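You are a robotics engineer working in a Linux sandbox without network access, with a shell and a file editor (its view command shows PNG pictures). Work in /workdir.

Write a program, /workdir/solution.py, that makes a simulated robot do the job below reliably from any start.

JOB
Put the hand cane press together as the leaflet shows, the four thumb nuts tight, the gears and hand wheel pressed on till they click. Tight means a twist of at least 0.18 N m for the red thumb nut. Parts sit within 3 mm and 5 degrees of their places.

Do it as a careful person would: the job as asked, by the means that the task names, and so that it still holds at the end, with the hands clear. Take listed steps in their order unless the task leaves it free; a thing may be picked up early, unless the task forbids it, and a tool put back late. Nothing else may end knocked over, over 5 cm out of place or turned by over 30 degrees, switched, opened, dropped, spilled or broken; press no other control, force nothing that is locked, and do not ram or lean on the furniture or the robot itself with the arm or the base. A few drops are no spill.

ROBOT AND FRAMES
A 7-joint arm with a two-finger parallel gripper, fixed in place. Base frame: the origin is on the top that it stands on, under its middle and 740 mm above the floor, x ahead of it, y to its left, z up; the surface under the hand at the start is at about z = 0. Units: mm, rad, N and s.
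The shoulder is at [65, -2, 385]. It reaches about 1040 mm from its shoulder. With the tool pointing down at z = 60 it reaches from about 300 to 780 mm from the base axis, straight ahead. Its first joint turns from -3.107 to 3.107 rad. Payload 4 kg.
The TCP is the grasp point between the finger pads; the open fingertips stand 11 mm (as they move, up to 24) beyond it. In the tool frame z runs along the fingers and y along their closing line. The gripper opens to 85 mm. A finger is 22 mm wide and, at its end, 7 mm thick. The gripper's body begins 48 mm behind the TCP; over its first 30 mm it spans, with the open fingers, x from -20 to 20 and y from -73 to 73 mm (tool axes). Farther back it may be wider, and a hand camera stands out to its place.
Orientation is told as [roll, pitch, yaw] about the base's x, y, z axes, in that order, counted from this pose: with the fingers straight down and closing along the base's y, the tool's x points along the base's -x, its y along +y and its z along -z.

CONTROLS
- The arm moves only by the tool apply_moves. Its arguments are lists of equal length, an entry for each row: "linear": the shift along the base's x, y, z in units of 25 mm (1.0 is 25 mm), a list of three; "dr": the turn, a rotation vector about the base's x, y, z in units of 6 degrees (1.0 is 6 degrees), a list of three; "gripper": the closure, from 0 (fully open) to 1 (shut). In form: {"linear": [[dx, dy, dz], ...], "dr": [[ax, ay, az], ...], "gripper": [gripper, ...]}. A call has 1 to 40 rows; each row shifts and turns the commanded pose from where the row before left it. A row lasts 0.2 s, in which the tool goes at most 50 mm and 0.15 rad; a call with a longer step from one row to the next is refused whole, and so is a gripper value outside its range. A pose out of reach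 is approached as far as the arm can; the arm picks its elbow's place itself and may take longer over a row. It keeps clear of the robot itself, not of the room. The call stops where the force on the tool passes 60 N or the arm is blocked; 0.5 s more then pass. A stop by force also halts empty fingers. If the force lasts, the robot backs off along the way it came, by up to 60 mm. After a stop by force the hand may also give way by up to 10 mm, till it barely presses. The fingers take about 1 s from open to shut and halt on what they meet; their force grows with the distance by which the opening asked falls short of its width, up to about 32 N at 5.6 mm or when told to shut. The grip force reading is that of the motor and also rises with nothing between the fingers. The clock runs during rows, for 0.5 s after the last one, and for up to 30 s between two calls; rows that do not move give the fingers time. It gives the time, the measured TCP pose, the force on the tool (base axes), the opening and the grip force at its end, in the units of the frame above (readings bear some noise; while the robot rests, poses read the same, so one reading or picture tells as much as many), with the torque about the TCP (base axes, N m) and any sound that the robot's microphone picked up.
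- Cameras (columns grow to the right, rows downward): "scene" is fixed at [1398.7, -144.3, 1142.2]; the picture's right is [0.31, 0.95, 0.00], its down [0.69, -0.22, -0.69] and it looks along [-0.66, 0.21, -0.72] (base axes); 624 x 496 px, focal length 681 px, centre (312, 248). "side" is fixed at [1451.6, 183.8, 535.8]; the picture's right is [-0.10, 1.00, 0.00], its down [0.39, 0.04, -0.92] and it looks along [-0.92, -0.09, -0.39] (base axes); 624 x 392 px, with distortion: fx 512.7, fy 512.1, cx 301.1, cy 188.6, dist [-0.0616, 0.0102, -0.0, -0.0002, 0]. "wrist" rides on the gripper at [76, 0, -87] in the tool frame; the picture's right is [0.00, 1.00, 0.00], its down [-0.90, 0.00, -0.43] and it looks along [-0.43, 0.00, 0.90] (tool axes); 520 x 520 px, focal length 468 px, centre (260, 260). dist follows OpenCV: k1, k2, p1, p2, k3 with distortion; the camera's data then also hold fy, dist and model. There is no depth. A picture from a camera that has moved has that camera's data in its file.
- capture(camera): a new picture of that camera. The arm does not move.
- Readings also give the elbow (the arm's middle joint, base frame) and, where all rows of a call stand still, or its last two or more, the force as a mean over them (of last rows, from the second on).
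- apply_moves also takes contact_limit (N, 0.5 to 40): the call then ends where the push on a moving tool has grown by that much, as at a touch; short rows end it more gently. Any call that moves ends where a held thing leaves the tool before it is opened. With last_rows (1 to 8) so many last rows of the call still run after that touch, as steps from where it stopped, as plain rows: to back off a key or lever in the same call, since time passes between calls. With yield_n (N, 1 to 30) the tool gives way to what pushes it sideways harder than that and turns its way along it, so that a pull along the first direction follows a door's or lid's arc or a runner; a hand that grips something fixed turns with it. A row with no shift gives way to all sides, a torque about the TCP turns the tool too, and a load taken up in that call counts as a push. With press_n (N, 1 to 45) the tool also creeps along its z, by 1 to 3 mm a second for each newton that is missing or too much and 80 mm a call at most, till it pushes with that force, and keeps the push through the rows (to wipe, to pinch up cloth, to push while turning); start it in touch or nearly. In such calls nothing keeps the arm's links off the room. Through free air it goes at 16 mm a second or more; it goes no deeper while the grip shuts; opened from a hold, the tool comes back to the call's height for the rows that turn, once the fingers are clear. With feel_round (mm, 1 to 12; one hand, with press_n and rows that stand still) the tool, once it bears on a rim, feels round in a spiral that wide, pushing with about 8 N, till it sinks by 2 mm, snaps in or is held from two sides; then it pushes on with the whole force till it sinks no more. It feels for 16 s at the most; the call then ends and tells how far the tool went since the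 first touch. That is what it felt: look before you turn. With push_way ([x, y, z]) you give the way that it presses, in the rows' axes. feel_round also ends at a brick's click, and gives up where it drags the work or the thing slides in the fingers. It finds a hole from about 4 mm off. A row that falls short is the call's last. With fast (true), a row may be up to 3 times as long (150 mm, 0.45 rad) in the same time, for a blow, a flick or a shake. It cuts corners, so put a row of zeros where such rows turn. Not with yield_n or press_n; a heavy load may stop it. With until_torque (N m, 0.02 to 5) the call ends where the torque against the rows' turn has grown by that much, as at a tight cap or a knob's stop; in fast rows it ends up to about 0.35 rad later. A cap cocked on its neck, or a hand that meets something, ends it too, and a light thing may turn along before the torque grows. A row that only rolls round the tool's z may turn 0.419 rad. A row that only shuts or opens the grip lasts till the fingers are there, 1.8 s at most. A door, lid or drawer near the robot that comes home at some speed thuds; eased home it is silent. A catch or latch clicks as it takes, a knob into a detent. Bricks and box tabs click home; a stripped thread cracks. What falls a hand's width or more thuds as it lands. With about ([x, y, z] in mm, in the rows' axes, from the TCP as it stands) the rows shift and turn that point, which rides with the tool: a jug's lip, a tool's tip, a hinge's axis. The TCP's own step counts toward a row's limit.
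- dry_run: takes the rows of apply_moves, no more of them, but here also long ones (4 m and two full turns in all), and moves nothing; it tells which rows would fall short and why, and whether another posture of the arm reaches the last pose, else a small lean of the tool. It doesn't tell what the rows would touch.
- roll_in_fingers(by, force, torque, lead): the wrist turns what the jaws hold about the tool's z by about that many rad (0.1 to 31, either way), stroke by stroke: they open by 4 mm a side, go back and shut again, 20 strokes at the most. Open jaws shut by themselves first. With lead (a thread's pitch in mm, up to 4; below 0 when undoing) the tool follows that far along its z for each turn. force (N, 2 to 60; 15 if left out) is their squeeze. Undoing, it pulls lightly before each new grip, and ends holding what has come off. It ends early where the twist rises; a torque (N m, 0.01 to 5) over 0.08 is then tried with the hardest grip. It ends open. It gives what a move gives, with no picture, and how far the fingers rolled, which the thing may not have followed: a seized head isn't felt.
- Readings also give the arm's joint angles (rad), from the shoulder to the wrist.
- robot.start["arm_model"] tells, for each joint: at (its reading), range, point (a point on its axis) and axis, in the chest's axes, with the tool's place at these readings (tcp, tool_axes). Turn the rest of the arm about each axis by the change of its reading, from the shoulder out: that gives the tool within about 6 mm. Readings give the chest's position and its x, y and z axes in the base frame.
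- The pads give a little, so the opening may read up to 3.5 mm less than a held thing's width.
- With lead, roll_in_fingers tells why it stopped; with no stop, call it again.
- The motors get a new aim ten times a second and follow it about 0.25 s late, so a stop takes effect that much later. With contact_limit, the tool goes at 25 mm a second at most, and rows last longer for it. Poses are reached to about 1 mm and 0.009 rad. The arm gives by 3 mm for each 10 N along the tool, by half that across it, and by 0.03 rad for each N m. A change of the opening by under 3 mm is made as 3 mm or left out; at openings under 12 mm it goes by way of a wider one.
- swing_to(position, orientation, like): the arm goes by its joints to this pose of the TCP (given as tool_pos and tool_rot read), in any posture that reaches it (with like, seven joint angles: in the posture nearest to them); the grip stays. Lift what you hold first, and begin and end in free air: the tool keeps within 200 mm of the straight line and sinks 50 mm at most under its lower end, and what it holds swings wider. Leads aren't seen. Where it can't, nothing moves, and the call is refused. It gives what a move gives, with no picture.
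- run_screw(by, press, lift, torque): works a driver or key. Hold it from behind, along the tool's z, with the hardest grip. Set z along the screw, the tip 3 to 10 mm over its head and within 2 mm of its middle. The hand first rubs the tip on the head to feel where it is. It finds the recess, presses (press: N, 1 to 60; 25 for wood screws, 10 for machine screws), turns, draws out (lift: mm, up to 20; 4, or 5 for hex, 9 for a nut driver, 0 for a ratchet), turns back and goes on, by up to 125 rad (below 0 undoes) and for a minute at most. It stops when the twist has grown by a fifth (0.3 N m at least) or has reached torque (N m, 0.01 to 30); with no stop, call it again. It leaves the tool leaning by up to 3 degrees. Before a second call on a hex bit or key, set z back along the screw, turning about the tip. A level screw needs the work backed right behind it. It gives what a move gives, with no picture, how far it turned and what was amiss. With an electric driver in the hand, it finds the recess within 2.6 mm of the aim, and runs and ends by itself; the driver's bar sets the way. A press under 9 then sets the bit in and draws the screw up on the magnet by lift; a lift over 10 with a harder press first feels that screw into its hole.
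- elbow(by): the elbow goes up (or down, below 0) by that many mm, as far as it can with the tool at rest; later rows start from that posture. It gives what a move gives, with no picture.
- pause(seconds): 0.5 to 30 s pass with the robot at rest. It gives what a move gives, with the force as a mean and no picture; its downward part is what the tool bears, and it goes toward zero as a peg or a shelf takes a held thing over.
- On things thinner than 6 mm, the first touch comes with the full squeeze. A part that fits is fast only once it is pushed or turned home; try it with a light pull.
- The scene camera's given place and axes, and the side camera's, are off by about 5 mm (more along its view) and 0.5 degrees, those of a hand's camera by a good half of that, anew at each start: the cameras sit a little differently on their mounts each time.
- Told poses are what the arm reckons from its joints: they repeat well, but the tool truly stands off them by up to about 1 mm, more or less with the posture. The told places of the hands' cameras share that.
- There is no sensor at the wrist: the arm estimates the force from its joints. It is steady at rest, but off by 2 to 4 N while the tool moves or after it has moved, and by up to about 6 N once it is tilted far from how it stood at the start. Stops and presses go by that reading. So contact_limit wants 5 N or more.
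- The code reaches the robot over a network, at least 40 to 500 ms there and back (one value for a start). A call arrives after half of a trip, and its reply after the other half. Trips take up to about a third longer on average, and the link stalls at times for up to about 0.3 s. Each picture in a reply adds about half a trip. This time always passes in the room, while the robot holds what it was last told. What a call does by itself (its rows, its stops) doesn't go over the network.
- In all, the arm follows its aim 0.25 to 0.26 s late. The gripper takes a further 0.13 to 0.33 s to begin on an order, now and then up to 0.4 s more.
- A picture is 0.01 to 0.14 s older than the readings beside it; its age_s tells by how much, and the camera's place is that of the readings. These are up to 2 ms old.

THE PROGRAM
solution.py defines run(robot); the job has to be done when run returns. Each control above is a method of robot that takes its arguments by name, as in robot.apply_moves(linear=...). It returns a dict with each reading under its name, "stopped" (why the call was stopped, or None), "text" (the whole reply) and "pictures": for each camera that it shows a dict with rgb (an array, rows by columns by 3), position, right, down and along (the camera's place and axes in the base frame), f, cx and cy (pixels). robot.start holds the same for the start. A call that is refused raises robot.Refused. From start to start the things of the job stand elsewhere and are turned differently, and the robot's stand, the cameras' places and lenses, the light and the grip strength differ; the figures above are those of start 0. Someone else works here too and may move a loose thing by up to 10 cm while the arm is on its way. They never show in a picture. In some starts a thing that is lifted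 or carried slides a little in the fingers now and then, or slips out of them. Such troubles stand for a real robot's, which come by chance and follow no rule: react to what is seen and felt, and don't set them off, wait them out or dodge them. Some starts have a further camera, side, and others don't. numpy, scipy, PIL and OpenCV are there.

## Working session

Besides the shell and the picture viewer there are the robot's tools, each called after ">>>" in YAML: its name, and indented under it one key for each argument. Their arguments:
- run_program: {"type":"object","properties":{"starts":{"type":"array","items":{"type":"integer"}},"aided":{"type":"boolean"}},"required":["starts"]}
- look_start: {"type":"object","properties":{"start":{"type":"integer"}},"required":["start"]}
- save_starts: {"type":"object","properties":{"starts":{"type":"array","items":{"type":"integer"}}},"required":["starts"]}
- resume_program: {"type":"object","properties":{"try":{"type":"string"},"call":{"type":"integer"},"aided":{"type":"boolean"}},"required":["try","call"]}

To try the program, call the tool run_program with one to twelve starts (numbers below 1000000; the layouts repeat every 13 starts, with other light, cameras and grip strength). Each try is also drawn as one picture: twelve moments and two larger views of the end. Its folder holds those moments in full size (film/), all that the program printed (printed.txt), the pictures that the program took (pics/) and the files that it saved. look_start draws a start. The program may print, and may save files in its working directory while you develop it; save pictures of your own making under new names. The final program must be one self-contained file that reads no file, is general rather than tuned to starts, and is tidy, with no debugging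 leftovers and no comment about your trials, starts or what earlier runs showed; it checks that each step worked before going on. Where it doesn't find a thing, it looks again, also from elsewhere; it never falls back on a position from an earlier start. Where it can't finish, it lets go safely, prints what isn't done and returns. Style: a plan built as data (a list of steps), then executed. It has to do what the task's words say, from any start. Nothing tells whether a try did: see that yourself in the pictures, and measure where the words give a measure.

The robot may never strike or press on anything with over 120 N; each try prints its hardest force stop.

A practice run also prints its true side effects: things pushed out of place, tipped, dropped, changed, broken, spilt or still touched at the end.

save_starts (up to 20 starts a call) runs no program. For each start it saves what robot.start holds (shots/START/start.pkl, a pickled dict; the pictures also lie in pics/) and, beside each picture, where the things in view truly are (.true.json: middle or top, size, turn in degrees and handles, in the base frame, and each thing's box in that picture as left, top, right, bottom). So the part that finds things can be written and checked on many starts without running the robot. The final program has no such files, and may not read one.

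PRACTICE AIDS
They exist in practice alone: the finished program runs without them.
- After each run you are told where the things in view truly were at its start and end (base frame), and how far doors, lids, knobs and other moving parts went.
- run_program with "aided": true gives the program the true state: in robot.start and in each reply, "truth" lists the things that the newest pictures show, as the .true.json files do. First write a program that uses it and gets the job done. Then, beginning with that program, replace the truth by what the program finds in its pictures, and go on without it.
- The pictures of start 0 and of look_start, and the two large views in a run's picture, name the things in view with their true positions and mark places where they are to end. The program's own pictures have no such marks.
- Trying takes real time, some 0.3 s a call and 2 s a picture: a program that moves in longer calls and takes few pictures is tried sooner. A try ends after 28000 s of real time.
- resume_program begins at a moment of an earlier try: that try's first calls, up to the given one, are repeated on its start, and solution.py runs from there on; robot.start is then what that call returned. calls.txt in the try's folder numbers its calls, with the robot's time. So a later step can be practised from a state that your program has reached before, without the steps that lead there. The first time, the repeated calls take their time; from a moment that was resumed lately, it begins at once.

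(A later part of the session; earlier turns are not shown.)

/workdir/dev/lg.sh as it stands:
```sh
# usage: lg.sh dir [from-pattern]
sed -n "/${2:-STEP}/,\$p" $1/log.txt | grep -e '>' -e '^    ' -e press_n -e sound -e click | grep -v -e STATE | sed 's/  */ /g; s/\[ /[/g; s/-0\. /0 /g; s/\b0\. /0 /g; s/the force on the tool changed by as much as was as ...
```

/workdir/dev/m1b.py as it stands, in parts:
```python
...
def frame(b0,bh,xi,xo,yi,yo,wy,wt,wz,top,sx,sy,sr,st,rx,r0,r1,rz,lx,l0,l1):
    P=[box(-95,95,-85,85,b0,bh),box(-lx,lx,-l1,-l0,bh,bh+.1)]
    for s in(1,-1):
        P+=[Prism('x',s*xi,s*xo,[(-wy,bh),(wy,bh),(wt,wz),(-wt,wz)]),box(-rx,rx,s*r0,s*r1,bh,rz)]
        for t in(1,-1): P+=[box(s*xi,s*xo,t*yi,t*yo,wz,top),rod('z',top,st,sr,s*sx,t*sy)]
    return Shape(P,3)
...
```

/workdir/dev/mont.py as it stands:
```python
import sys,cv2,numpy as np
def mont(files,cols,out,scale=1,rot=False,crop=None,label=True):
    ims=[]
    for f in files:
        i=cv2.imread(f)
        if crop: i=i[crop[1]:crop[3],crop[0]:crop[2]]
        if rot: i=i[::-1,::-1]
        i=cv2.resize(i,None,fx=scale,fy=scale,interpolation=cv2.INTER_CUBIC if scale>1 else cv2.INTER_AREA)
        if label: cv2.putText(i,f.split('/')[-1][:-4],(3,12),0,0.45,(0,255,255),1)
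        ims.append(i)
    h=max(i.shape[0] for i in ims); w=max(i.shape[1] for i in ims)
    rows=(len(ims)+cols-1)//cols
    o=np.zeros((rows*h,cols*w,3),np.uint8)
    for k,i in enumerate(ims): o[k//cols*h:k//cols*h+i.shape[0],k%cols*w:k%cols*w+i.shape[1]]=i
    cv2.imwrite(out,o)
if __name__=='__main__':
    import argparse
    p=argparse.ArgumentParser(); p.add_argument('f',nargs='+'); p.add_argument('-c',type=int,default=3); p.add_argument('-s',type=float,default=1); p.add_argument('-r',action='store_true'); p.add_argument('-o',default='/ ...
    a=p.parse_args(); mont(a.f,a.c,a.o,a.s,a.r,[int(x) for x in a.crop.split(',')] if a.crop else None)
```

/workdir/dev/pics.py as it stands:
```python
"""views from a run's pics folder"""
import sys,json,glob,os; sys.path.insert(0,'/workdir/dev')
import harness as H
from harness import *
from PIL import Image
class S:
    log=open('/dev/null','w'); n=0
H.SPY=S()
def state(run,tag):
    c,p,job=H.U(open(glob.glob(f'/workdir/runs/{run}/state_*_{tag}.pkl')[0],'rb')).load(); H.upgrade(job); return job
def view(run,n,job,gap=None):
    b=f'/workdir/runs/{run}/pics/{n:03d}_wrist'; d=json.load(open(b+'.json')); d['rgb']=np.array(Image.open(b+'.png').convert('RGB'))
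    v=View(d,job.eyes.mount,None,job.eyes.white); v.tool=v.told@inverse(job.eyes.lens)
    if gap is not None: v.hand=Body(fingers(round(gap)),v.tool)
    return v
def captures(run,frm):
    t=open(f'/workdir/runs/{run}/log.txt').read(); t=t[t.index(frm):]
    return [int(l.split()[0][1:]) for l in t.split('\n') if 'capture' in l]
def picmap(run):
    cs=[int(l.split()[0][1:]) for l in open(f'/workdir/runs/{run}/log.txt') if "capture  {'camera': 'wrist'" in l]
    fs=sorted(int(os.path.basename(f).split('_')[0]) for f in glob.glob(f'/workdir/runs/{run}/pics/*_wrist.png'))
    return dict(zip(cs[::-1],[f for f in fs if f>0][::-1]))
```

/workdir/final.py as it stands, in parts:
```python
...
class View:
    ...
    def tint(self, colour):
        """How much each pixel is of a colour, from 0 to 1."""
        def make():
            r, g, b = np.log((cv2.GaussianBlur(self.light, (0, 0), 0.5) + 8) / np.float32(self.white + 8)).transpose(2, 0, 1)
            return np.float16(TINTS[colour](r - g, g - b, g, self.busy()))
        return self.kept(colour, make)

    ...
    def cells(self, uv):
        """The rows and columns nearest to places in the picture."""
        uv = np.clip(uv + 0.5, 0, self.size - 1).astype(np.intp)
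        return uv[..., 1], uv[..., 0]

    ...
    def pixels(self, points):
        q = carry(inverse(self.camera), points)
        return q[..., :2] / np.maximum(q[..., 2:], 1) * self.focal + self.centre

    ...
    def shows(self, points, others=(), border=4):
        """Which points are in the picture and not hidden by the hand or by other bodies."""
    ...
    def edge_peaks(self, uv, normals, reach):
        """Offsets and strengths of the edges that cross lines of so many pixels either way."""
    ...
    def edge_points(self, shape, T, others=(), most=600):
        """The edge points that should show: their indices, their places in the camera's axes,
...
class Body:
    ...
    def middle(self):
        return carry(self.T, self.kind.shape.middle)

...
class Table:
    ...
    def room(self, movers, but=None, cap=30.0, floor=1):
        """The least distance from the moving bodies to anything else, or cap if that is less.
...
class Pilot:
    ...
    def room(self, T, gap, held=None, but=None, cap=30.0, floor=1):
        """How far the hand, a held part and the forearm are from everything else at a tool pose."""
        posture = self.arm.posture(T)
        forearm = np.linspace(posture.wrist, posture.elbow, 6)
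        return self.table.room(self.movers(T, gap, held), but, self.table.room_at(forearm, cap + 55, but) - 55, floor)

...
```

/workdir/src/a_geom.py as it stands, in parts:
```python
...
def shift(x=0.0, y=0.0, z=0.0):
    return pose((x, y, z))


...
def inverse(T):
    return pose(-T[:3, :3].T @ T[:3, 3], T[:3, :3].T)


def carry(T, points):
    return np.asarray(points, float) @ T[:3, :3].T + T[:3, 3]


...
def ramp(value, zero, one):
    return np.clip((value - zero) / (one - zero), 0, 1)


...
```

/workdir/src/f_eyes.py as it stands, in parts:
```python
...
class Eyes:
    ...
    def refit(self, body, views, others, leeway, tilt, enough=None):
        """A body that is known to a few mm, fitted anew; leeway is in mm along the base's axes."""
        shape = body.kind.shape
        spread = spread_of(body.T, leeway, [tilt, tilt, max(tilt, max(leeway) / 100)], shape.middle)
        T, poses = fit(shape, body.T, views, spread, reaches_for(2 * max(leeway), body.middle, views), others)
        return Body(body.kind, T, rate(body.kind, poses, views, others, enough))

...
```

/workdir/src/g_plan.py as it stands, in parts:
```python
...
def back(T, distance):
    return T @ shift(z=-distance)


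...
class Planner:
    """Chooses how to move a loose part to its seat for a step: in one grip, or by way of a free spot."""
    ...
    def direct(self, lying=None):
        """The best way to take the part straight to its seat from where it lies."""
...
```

View /workdir/v/a.png

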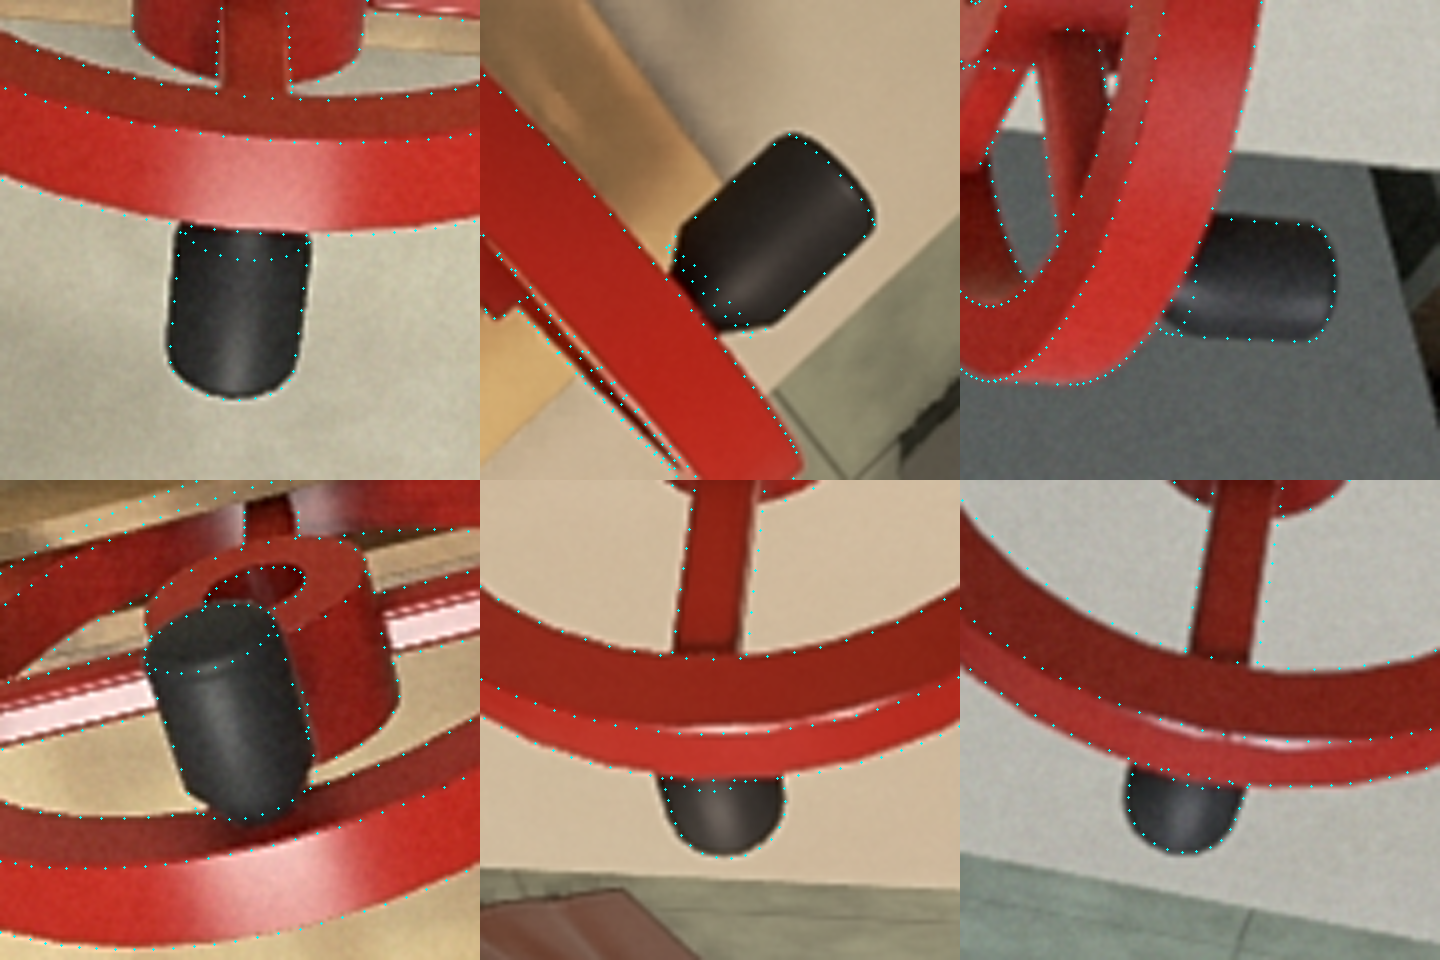

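```bash
cd /workdir && bash dev/lg.sh runs/028_start31 "STEP white spacer bearing on the far" 210 | grep -v "NONE', \[\]" | sed -n '1,50p' | cut -c1-190
```

```text
 > STEP white spacer bearing on the far side
 > search ('NONE', ['white spacer bearing']) 2.1s
 > search [('white spacer bearing', 0.88, [429.9, 302.6, 11.4, 168.2, -89.9, -90.1])] 1.8s
 > search ('NONE', ['white spacer bearing']) 2.1s
 > TROUBLE the part is not to be seen [416. 282. 106.]
 > frame 1.01 [0.19 0.57 0.08 0 0 0 ]
 > search [('board', 1.12, [354.7, 110.0, -1.9, 0.0, 0.0, 90.1]), ('board', 1.02, [354.7, 691.3, -0.9, 0.0, 0.0, 90.1])] 3.9s
 > search [('hand wheel', 1.1, [429.2, 781.6, 65.5, 0.1, 0.1, 90.1])] 5.7s
 > search [('fluted roller', 0.93, [229.2, 675.3, 30.4, -0.0, -0.1, 90.1])] 6.1s
 > search [('yoke', 1.11, [528.8, 137.7, 4.0, 4.6, 9.7, 23.0]), ('yoke', 1.01, [429.4, 168.8, 7.4, 0.0, -0.0, 90.1])] 2.9s
 > search [('brass gear', 0.96, [384.5, 601.1, 32.0, 0.2, 0.3, 91.0])] 3.2s
 > search [('black pressure bearing', 0.99, [366.5, 115.5, 6.9, 0.0, -0.3, 20.4]), ('black gear', 0.98, [384.2, 656.9, 30.5, -8.9, 0.2, 90.2]), ('black pressure bearing', 0.96, [457.7, 128.7
 > search [('thumb nut', 1.17, [400.5, 698.3, 7.2, -0.4, 0.2, 4.2]), ('thumb nut', 1.16, [328.7, 541.7, 0.0, 0.4, -0.4, 1.9]), ('thumb nut', 1.16, [460.2, 687.7, 8.0, -0.6, 0.6, 1.6]), ('thu
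 > search [('white spacer bearing', 0.85, [429.8, 302.1, 11.3, -50.3, -89.5, 128.5])] 4.1s
 > search ('NONE', ['white spacer bearing']) 2.3s
 > search [('white spacer bearing', 0.83, [429.8, 302.6, 11.2, 163.9, -89.7, -85.7])] 12.3s
 > search [('white spacer bearing', 0.6, [430.1, 302.3, 11.2, 84.2, -89.5, -5.8])] 2.3s
 > TROUBLE the part is not to be seen [430. 272. 106.]
 > frame 1.02 [0.37 -0.43 -0.06 0 0 0 ]
 > search [('board', 1.16, [354.0, 110.1, -2.1, 0.1, 0.0, 90.1]), ('board', 1.03, [354.6, 691.6, -1.0, 0.0, 0.0, 90.1])] 4.3s
 > search [('hand wheel', 1.12, [429.1, 781.7, 65.4, 0.1, 0.1, 90.1])] 6.0s
 > search [('fluted roller', 0.97, [229.3, 675.3, 30.3, 0.0, -0.1, 90.1])] 6.1s
 > search [('yoke', 1.11, [528.5, 137.6, 3.9, 4.6, 10.3, 22.9]), ('yoke', 1.05, [429.3, 168.9, 7.3, 0.1, -0.4, 90.1])] 3.9s
 > search [('brass gear', 0.98, [384.1, 601.4, 31.1, 0.3, 0.7, 90.9])] 3.0s
 > search [('black gear', 0.96, [384.2, 656.9, 30.4, -9.1, 0.4, 90.4]), ('black pressure bearing', 0.96, [366.1, 115.6, 6.7, 0.3, 0.0, 20.7]), ('black pressure bearing', 0.95, [457.4, 128.7,
 > search [('thumb nut', 1.16, [400.3, 698.2, 7.2, -1.3, 0.0, -1.6]), ('thumb nut', 1.15, [328.5, 541.8, -0.1, 0.6, -0.1, 3.2]), ('thumb nut', 1.14, [460.1, 687.8, 7.7, -0.6, 0.6, 3.3]), ('t
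 > search [('white spacer bearing', 0.83, [429.8, 302.4, 11.4, -108.8, -89.6, -172.8])] 45.5s
 > search [('white spacer bearing', 0.67, [430.3, 302.1, 11.5, -27.9, -89.8, 106.3])] 3.4s
 > search ('NONE', ['yoke', 'black pressure bearing']) 4.1s
 > choice inf 22.01
 > pick 64 1.0 [-0.25 0.05 -0.97]
 > hover 0.78 [0.32 0.03 0.16 0 -0.01 0.01]
 > gripped 46.0 46.0 [0.47 0.15 0.23 0 0 0 ]
 > carried 0.8 [0.18 0.12 -0.04 0 0 0 ]
 > down None [0.2 -0.2 -0.9 0 0 0 ]
 > search [('white spacer bearing', 0.84, [464.0, 40.9, 18.9, 72.0, -89.5, -41.9])] 1.6s
 > search ('NONE', ['yoke']) 0.0s
 > choice inf 3.22
 > pick 56 1.0 [-0.62 -0.35 -0.71]
 > hover 0.77 [-0.19 0.31 0.64 0 0 -0.01]
 > gripped 38.0 37.7 [-0.19 0.39 0.38 0 0 0 ]
 > carried 0.9 [-0.89 0.62 -0.38 0 0 0 ]
 > down None [0.1 -0.3 -0.1 0 0 0 ]
 > search [('white spacer bearing', 0.79, [243.8, 454.3, 0.5, 0.0, -0.1, 119.9])] 0.6s
 > choice 0.26 inf
 > pick 40 0.0 [0 0 -1.]
 > hover 0.8 [-0.53 -0.47 -0.03 0 0.01 0.01]
 > gripped 22.0 21.8 [-0.06 0.15 -0.07 0 0 0 ]
 > sight 0.91 [0.46 0.03 -0.54 0 -0.01 0.01] 0.96 [-0.965 0.644 0.412 -0.001 0.001 0 ]
 > sight 0.9 [0.26 0.01 0.13 0 0 0.01] 0.96 [-0.739 0.452 0.676 0 0.001 -0.001]
```

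```bash
cd /workdir/dev && cat > t_nopath.py <<'EOF'
from pics import *
job=state('028_start27','15'); t=job.table; pl=job.pilot; arm=job.arm
part=[p for p in t.loose if p.kind is NUT][0]
from scipy.spatial.transform import Rotation as Ro
print(eul(part.T))
c=Planner(pl,part,PLAN[15]).direct(); T=part.T@c.grip.T; print(c.cost,c.gap,T[:3].round(2))
F=inverse(t.frame.T); print('in frame',(F@T)[:3].round(2))
for d in (0,20,40,80,120,160): print('back',d,round(pl.room(back(T,d),c.gap),1),'up',round(pl.room(shift(z=d)@T,c.gap),1),'hover up',round(pl.room(shift(z=d)@back(T,40),c.gap),1))
EOF
python3 t_nopath.py; sed -n '/STEP thumb nut 4/,/TROUBLE/p' ../runs/028_start27/log.txt | tail -9 | cut -c1-170
```

```text
[ 507.8 -400.     7.1    7.7  -48.2   -5. ]
4.878484045731287 36.6 [[   0.66    0.01    0.75  486.14]
 [  -0.06   -1.      0.07 -401.96]
 [   0.74   -0.09   -0.66   26.23]]
in frame [[  -0.31   -0.92   -0.22 -162.3 ]
 [  -0.59    0.37   -0.72  -93.08]
 [   0.74   -0.09   -0.66   26.23]]
back 0 0.3 up 0.3 hover up 0.5
back 20 5.5 up 5.5 hover up 0.3
back 40 0.5 up 7.7 hover up 0.8
back 80 -7.2 up 16.4 hover up -2.4
back 120 -6.3 up 17.3 hover up 12.3
back 160 -9.1 up 30.0 hover up 30.0
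#737 t2390.4 swing_to   p[494.9, -407.0, 161.3] f[0.4, 0.6, -2.1] gap84.8/0.3 J0.038,-1.66  
#738 t2392.1 apply_moves 4  p[494.1, -406.7, 106.2] f[-0.3, 1.6, -0.5] gap84.8/0.0 J0.044,-1.649  
#739 t2392.1 capture  {'camera': 'wrist'} 
  > search [('thumb nut', 1.09, [508.0, -400.1, 8.0, 6.1, -47.5, -4.6])] 0.4s
  > search ('NONE', ['black gear']) 1.2s
  > choice 4.24 inf
  > pick 43 1.5 [ 0.74  0.05 -0.67]
#740 t2398.3 apply_moves 1  p[494.2, -406.8, 106.6] f[-0.2, 1.5, -0.3] gap42.9/0.0 J0.044,-1.649  {'mean force': [-0.22, 1.56, -0.38]}
  > TROUBLE no free path [ 494. -407.  107.]
```

```bash
cd /workdir && ls runs/028_start31/o*white*; python3 dev/mont.py $(ls runs/028_start31/o*white* | sed -n '2,7p') -c 2 -s 0.95
```

```text
runs/028_start31/o096_white_spacer_bearing.jpg
runs/028_start31/o266_white_spacer_bearing.jpg
runs/028_start31/o301_white_spacer_bearing.jpg
runs/028_start31/o308_white_spacer_bearing.jpg
runs/028_start31/o315_white_spacer_bearing.jpg
runs/028_start31/o352_white_spacer_bearing.jpg
runs/028_start31/o359_white_spacer_bearing.jpg
runs/028_start31/o366_white_spacer_bearing.jpg
runs/028_start31/o402_white_spacer_bearing.jpg
runs/028_start31/o428_white_spacer_bearing.jpg
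runs/028_start31/o454_white_spacer_bearing.jpg
```

View /workdir/v/a.png

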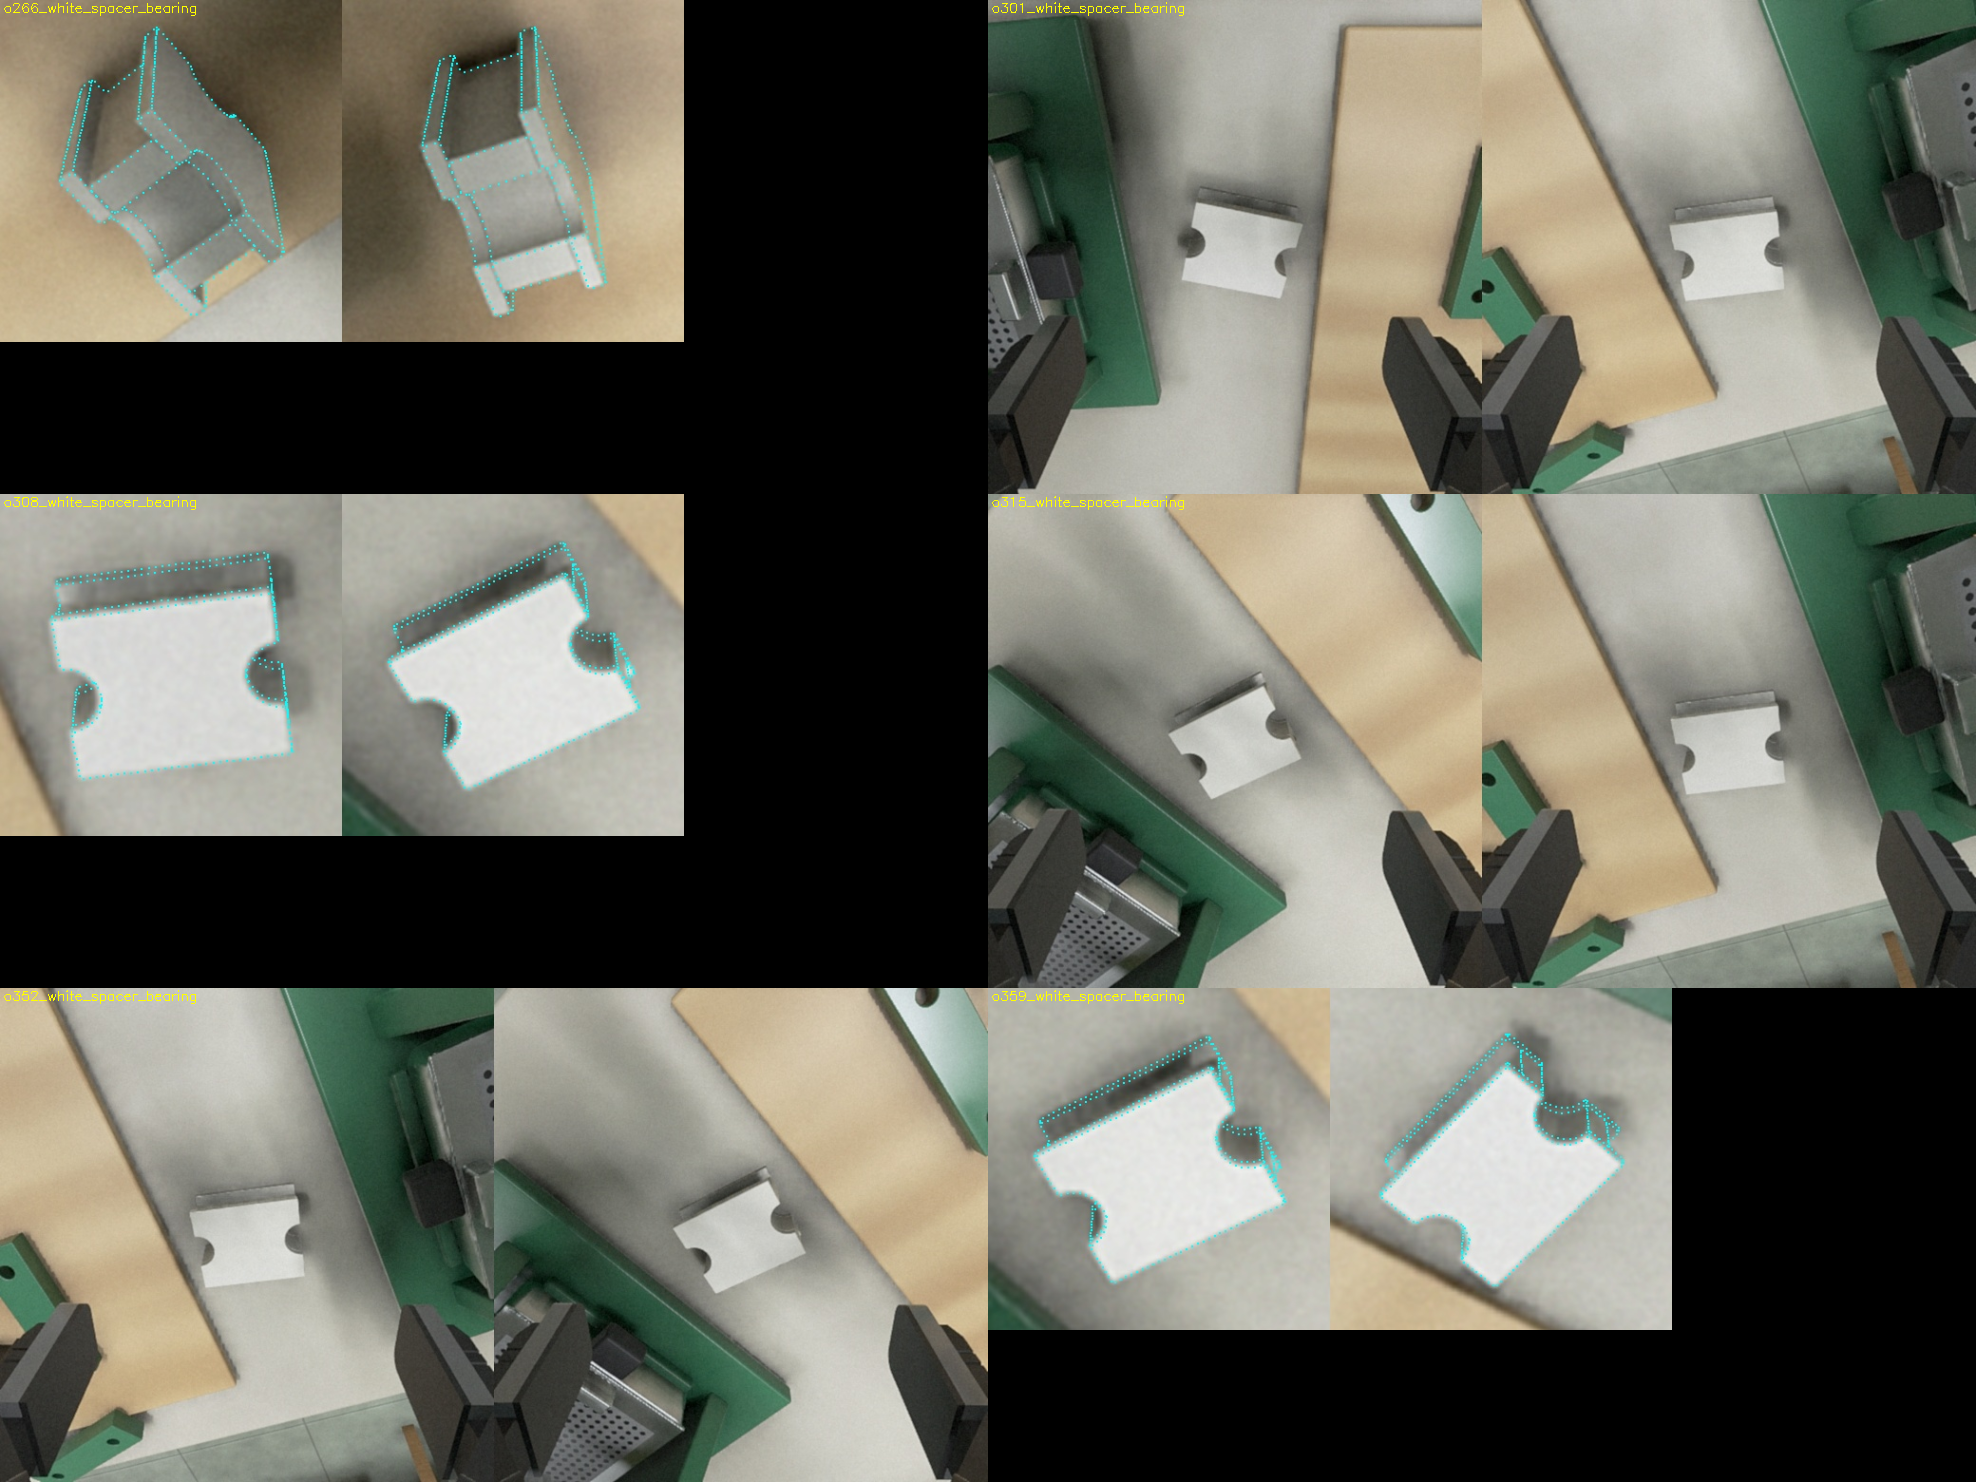

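```bash
cd /workdir/dev && cat > t_white.py <<'EOF'
from pics import *
run='028_start31'; job=state(run,'06'); m=picmap(run); cs=captures(run,'STEP white spacer bearing on the far')
print(cs[:8],min(m))
w=[p for p in job.table.loose if p.kind is WHITE][0]
for c in cs:
    if c not in m or c>440: continue
    v=view(run,m[c],job,85)
    if not v.shows(w.middle[None])[0]: continue
    b=job.eyes.refit(w,[v],[],[2,2,1],0.02)
    k,q,planes,outline=v.edge_points(WHITE.shape,b.T,[])
    uv,n,scale=q[:,:2]/q[:,2:]*v.focal+v.centre,planes[:,:2],v.focal/q[:,2].mean()
    pl,st=v.edge_peaks(uv,n,3); near=np.exp(-0.5*(pl/max(.9,.45*scale))**2)
    e=np.average((ramp(st,.1,.5)*near).max(1),weights=1+outline)
    t=v.tint('white'); fi=v.cells(v.pixels(carry(b.T,WHITE.shape.filling))); ar=v.cells((uv+n*(3+scale))[outline])
    print(c,round(q[:,2].mean()),round(b.rating,2),'edges',e.round(2),'in',t[fi].mean().round(2),'out',t[ar].mean().round(2),v.rgb[fi].mean(0).round(),v.rgb[ar].mean(0).round(),job.eyes.white)
EOF
python3 t_white.py
```

```text
[297, 301, 305, 308, 311, 315, 320, 323] 4
297 198 0.66 edges 0.76 in 0.46 out 0.58 [179. 180. 175.] [95. 95. 88.] [169. 166. 155.]
301 200 0.63 edges 0.75 in 0.53 out 0.75 [189. 190. 183.] [113. 112. 105.] [169. 166. 155.]
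305 420 0.89 edges 0.82 in 0.94 out 0.78 [193. 194. 190.] [126. 125. 117.] [169. 166. 155.]
308 419 0.86 edges 0.76 in 0.96 out 0.74 [205. 205. 202.] [124. 123. 114.] [169. 166. 155.]
311 199 0.66 edges 0.76 in 0.49 out 0.64 [181. 182. 176.] [96. 96. 89.] [169. 166. 155.]
315 200 0.62 edges 0.74 in 0.5 out 0.72 [181. 182. 175.] [107. 107. 100.] [169. 166. 155.]
320 542 0.82 edges 0.72 in 0.96 out 0.78 [211. 211. 209.] [135. 134. 125.] [169. 166. 155.]
323 477 0.94 edges 0.85 in 0.98 out 0.8 [217. 217. 217.] [130. 129. 121.] [169. 166. 155.]
326 384 0.8 edges 0.73 in 0.88 out 0.73 [168. 168. 165.] [117. 116. 108.] [169. 166. 155.]
338 528 0.85 edges 0.77 in 0.93 out 0.8 [208. 208. 205.] [158. 157. 146.] [169. 166. 155.]
341 384 1.0 edges 0.94 in 0.98 out 0.79 [223. 224. 222.] [131. 131. 122.] [169. 166. 155.]
344 468 0.78 edges 0.71 in 0.89 out 0.78 [171. 171. 166.] [140. 138. 128.] [169. 166. 155.]
348 199 0.63 edges 0.73 in 0.54 out 0.73 [188. 189. 183.] [113. 112. 104.] [169. 166. 155.]
352 199 0.64 edges 0.74 in 0.48 out 0.64 [180. 181. 175.] [95. 95. 88.] [169. 166. 155.]
356 421 0.84 edges 0.73 in 0.96 out 0.75 [208. 209. 205.] [125. 124. 115.] [169. 166. 155.]
359 419 0.83 edges 0.72 in 0.97 out 0.78 [210. 211. 209.] [127. 126. 118.] [169. 166. 155.]
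362 199 0.65 edges 0.73 in 0.49 out 0.61 [186. 187. 184.] [102. 101.  94.] [169. 166. 155.]
366 199 0.61 edges 0.7 in 0.48 out 0.66 [161. 163. 155.] [90. 90. 83.] [169. 166. 155.]
370 463 0.96 edges 0.88 in 0.98 out 0.8 [208. 208. 207.] [132. 131. 123.] [169. 166. 155.]
373 558 0.81 edges 0.7 in 0.94 out 0.74 [198. 198. 196.] [125. 125. 117.] [169. 166. 155.]
376 452 0.8 edges 0.72 in 0.92 out 0.78 [181. 181. 177.] [140. 138. 129.] [169. 166. 155.]
379 466 0.79 edges 0.7 in 0.94 out 0.8 [189. 190. 186.] [134. 133. 123.] [169. 166. 155.]
382 487 0.8 edges 0.72 in 0.92 out 0.79 [184. 184. 180.] [136. 134. 125.] [169. 166. 155.]
385 339 0.82 edges 0.76 in 0.87 out 0.74 [196. 197. 195.] [115. 114. 107.] [169. 166. 155.]
398 198 0.67 edges 0.72 in 0.47 out 0.46 [151. 152. 143.] [77. 77. 70.] [169. 166. 155.]
402 196 0.73 edges 0.77 in 0.64 out 0.68 [213. 214. 211.] [119. 118. 110.] [169. 166. 155.]
407 159 0.78 edges 0.88 in 0.5 out 0.6 [167. 168. 161.] [112. 112. 102.] [169. 166. 155.]
```

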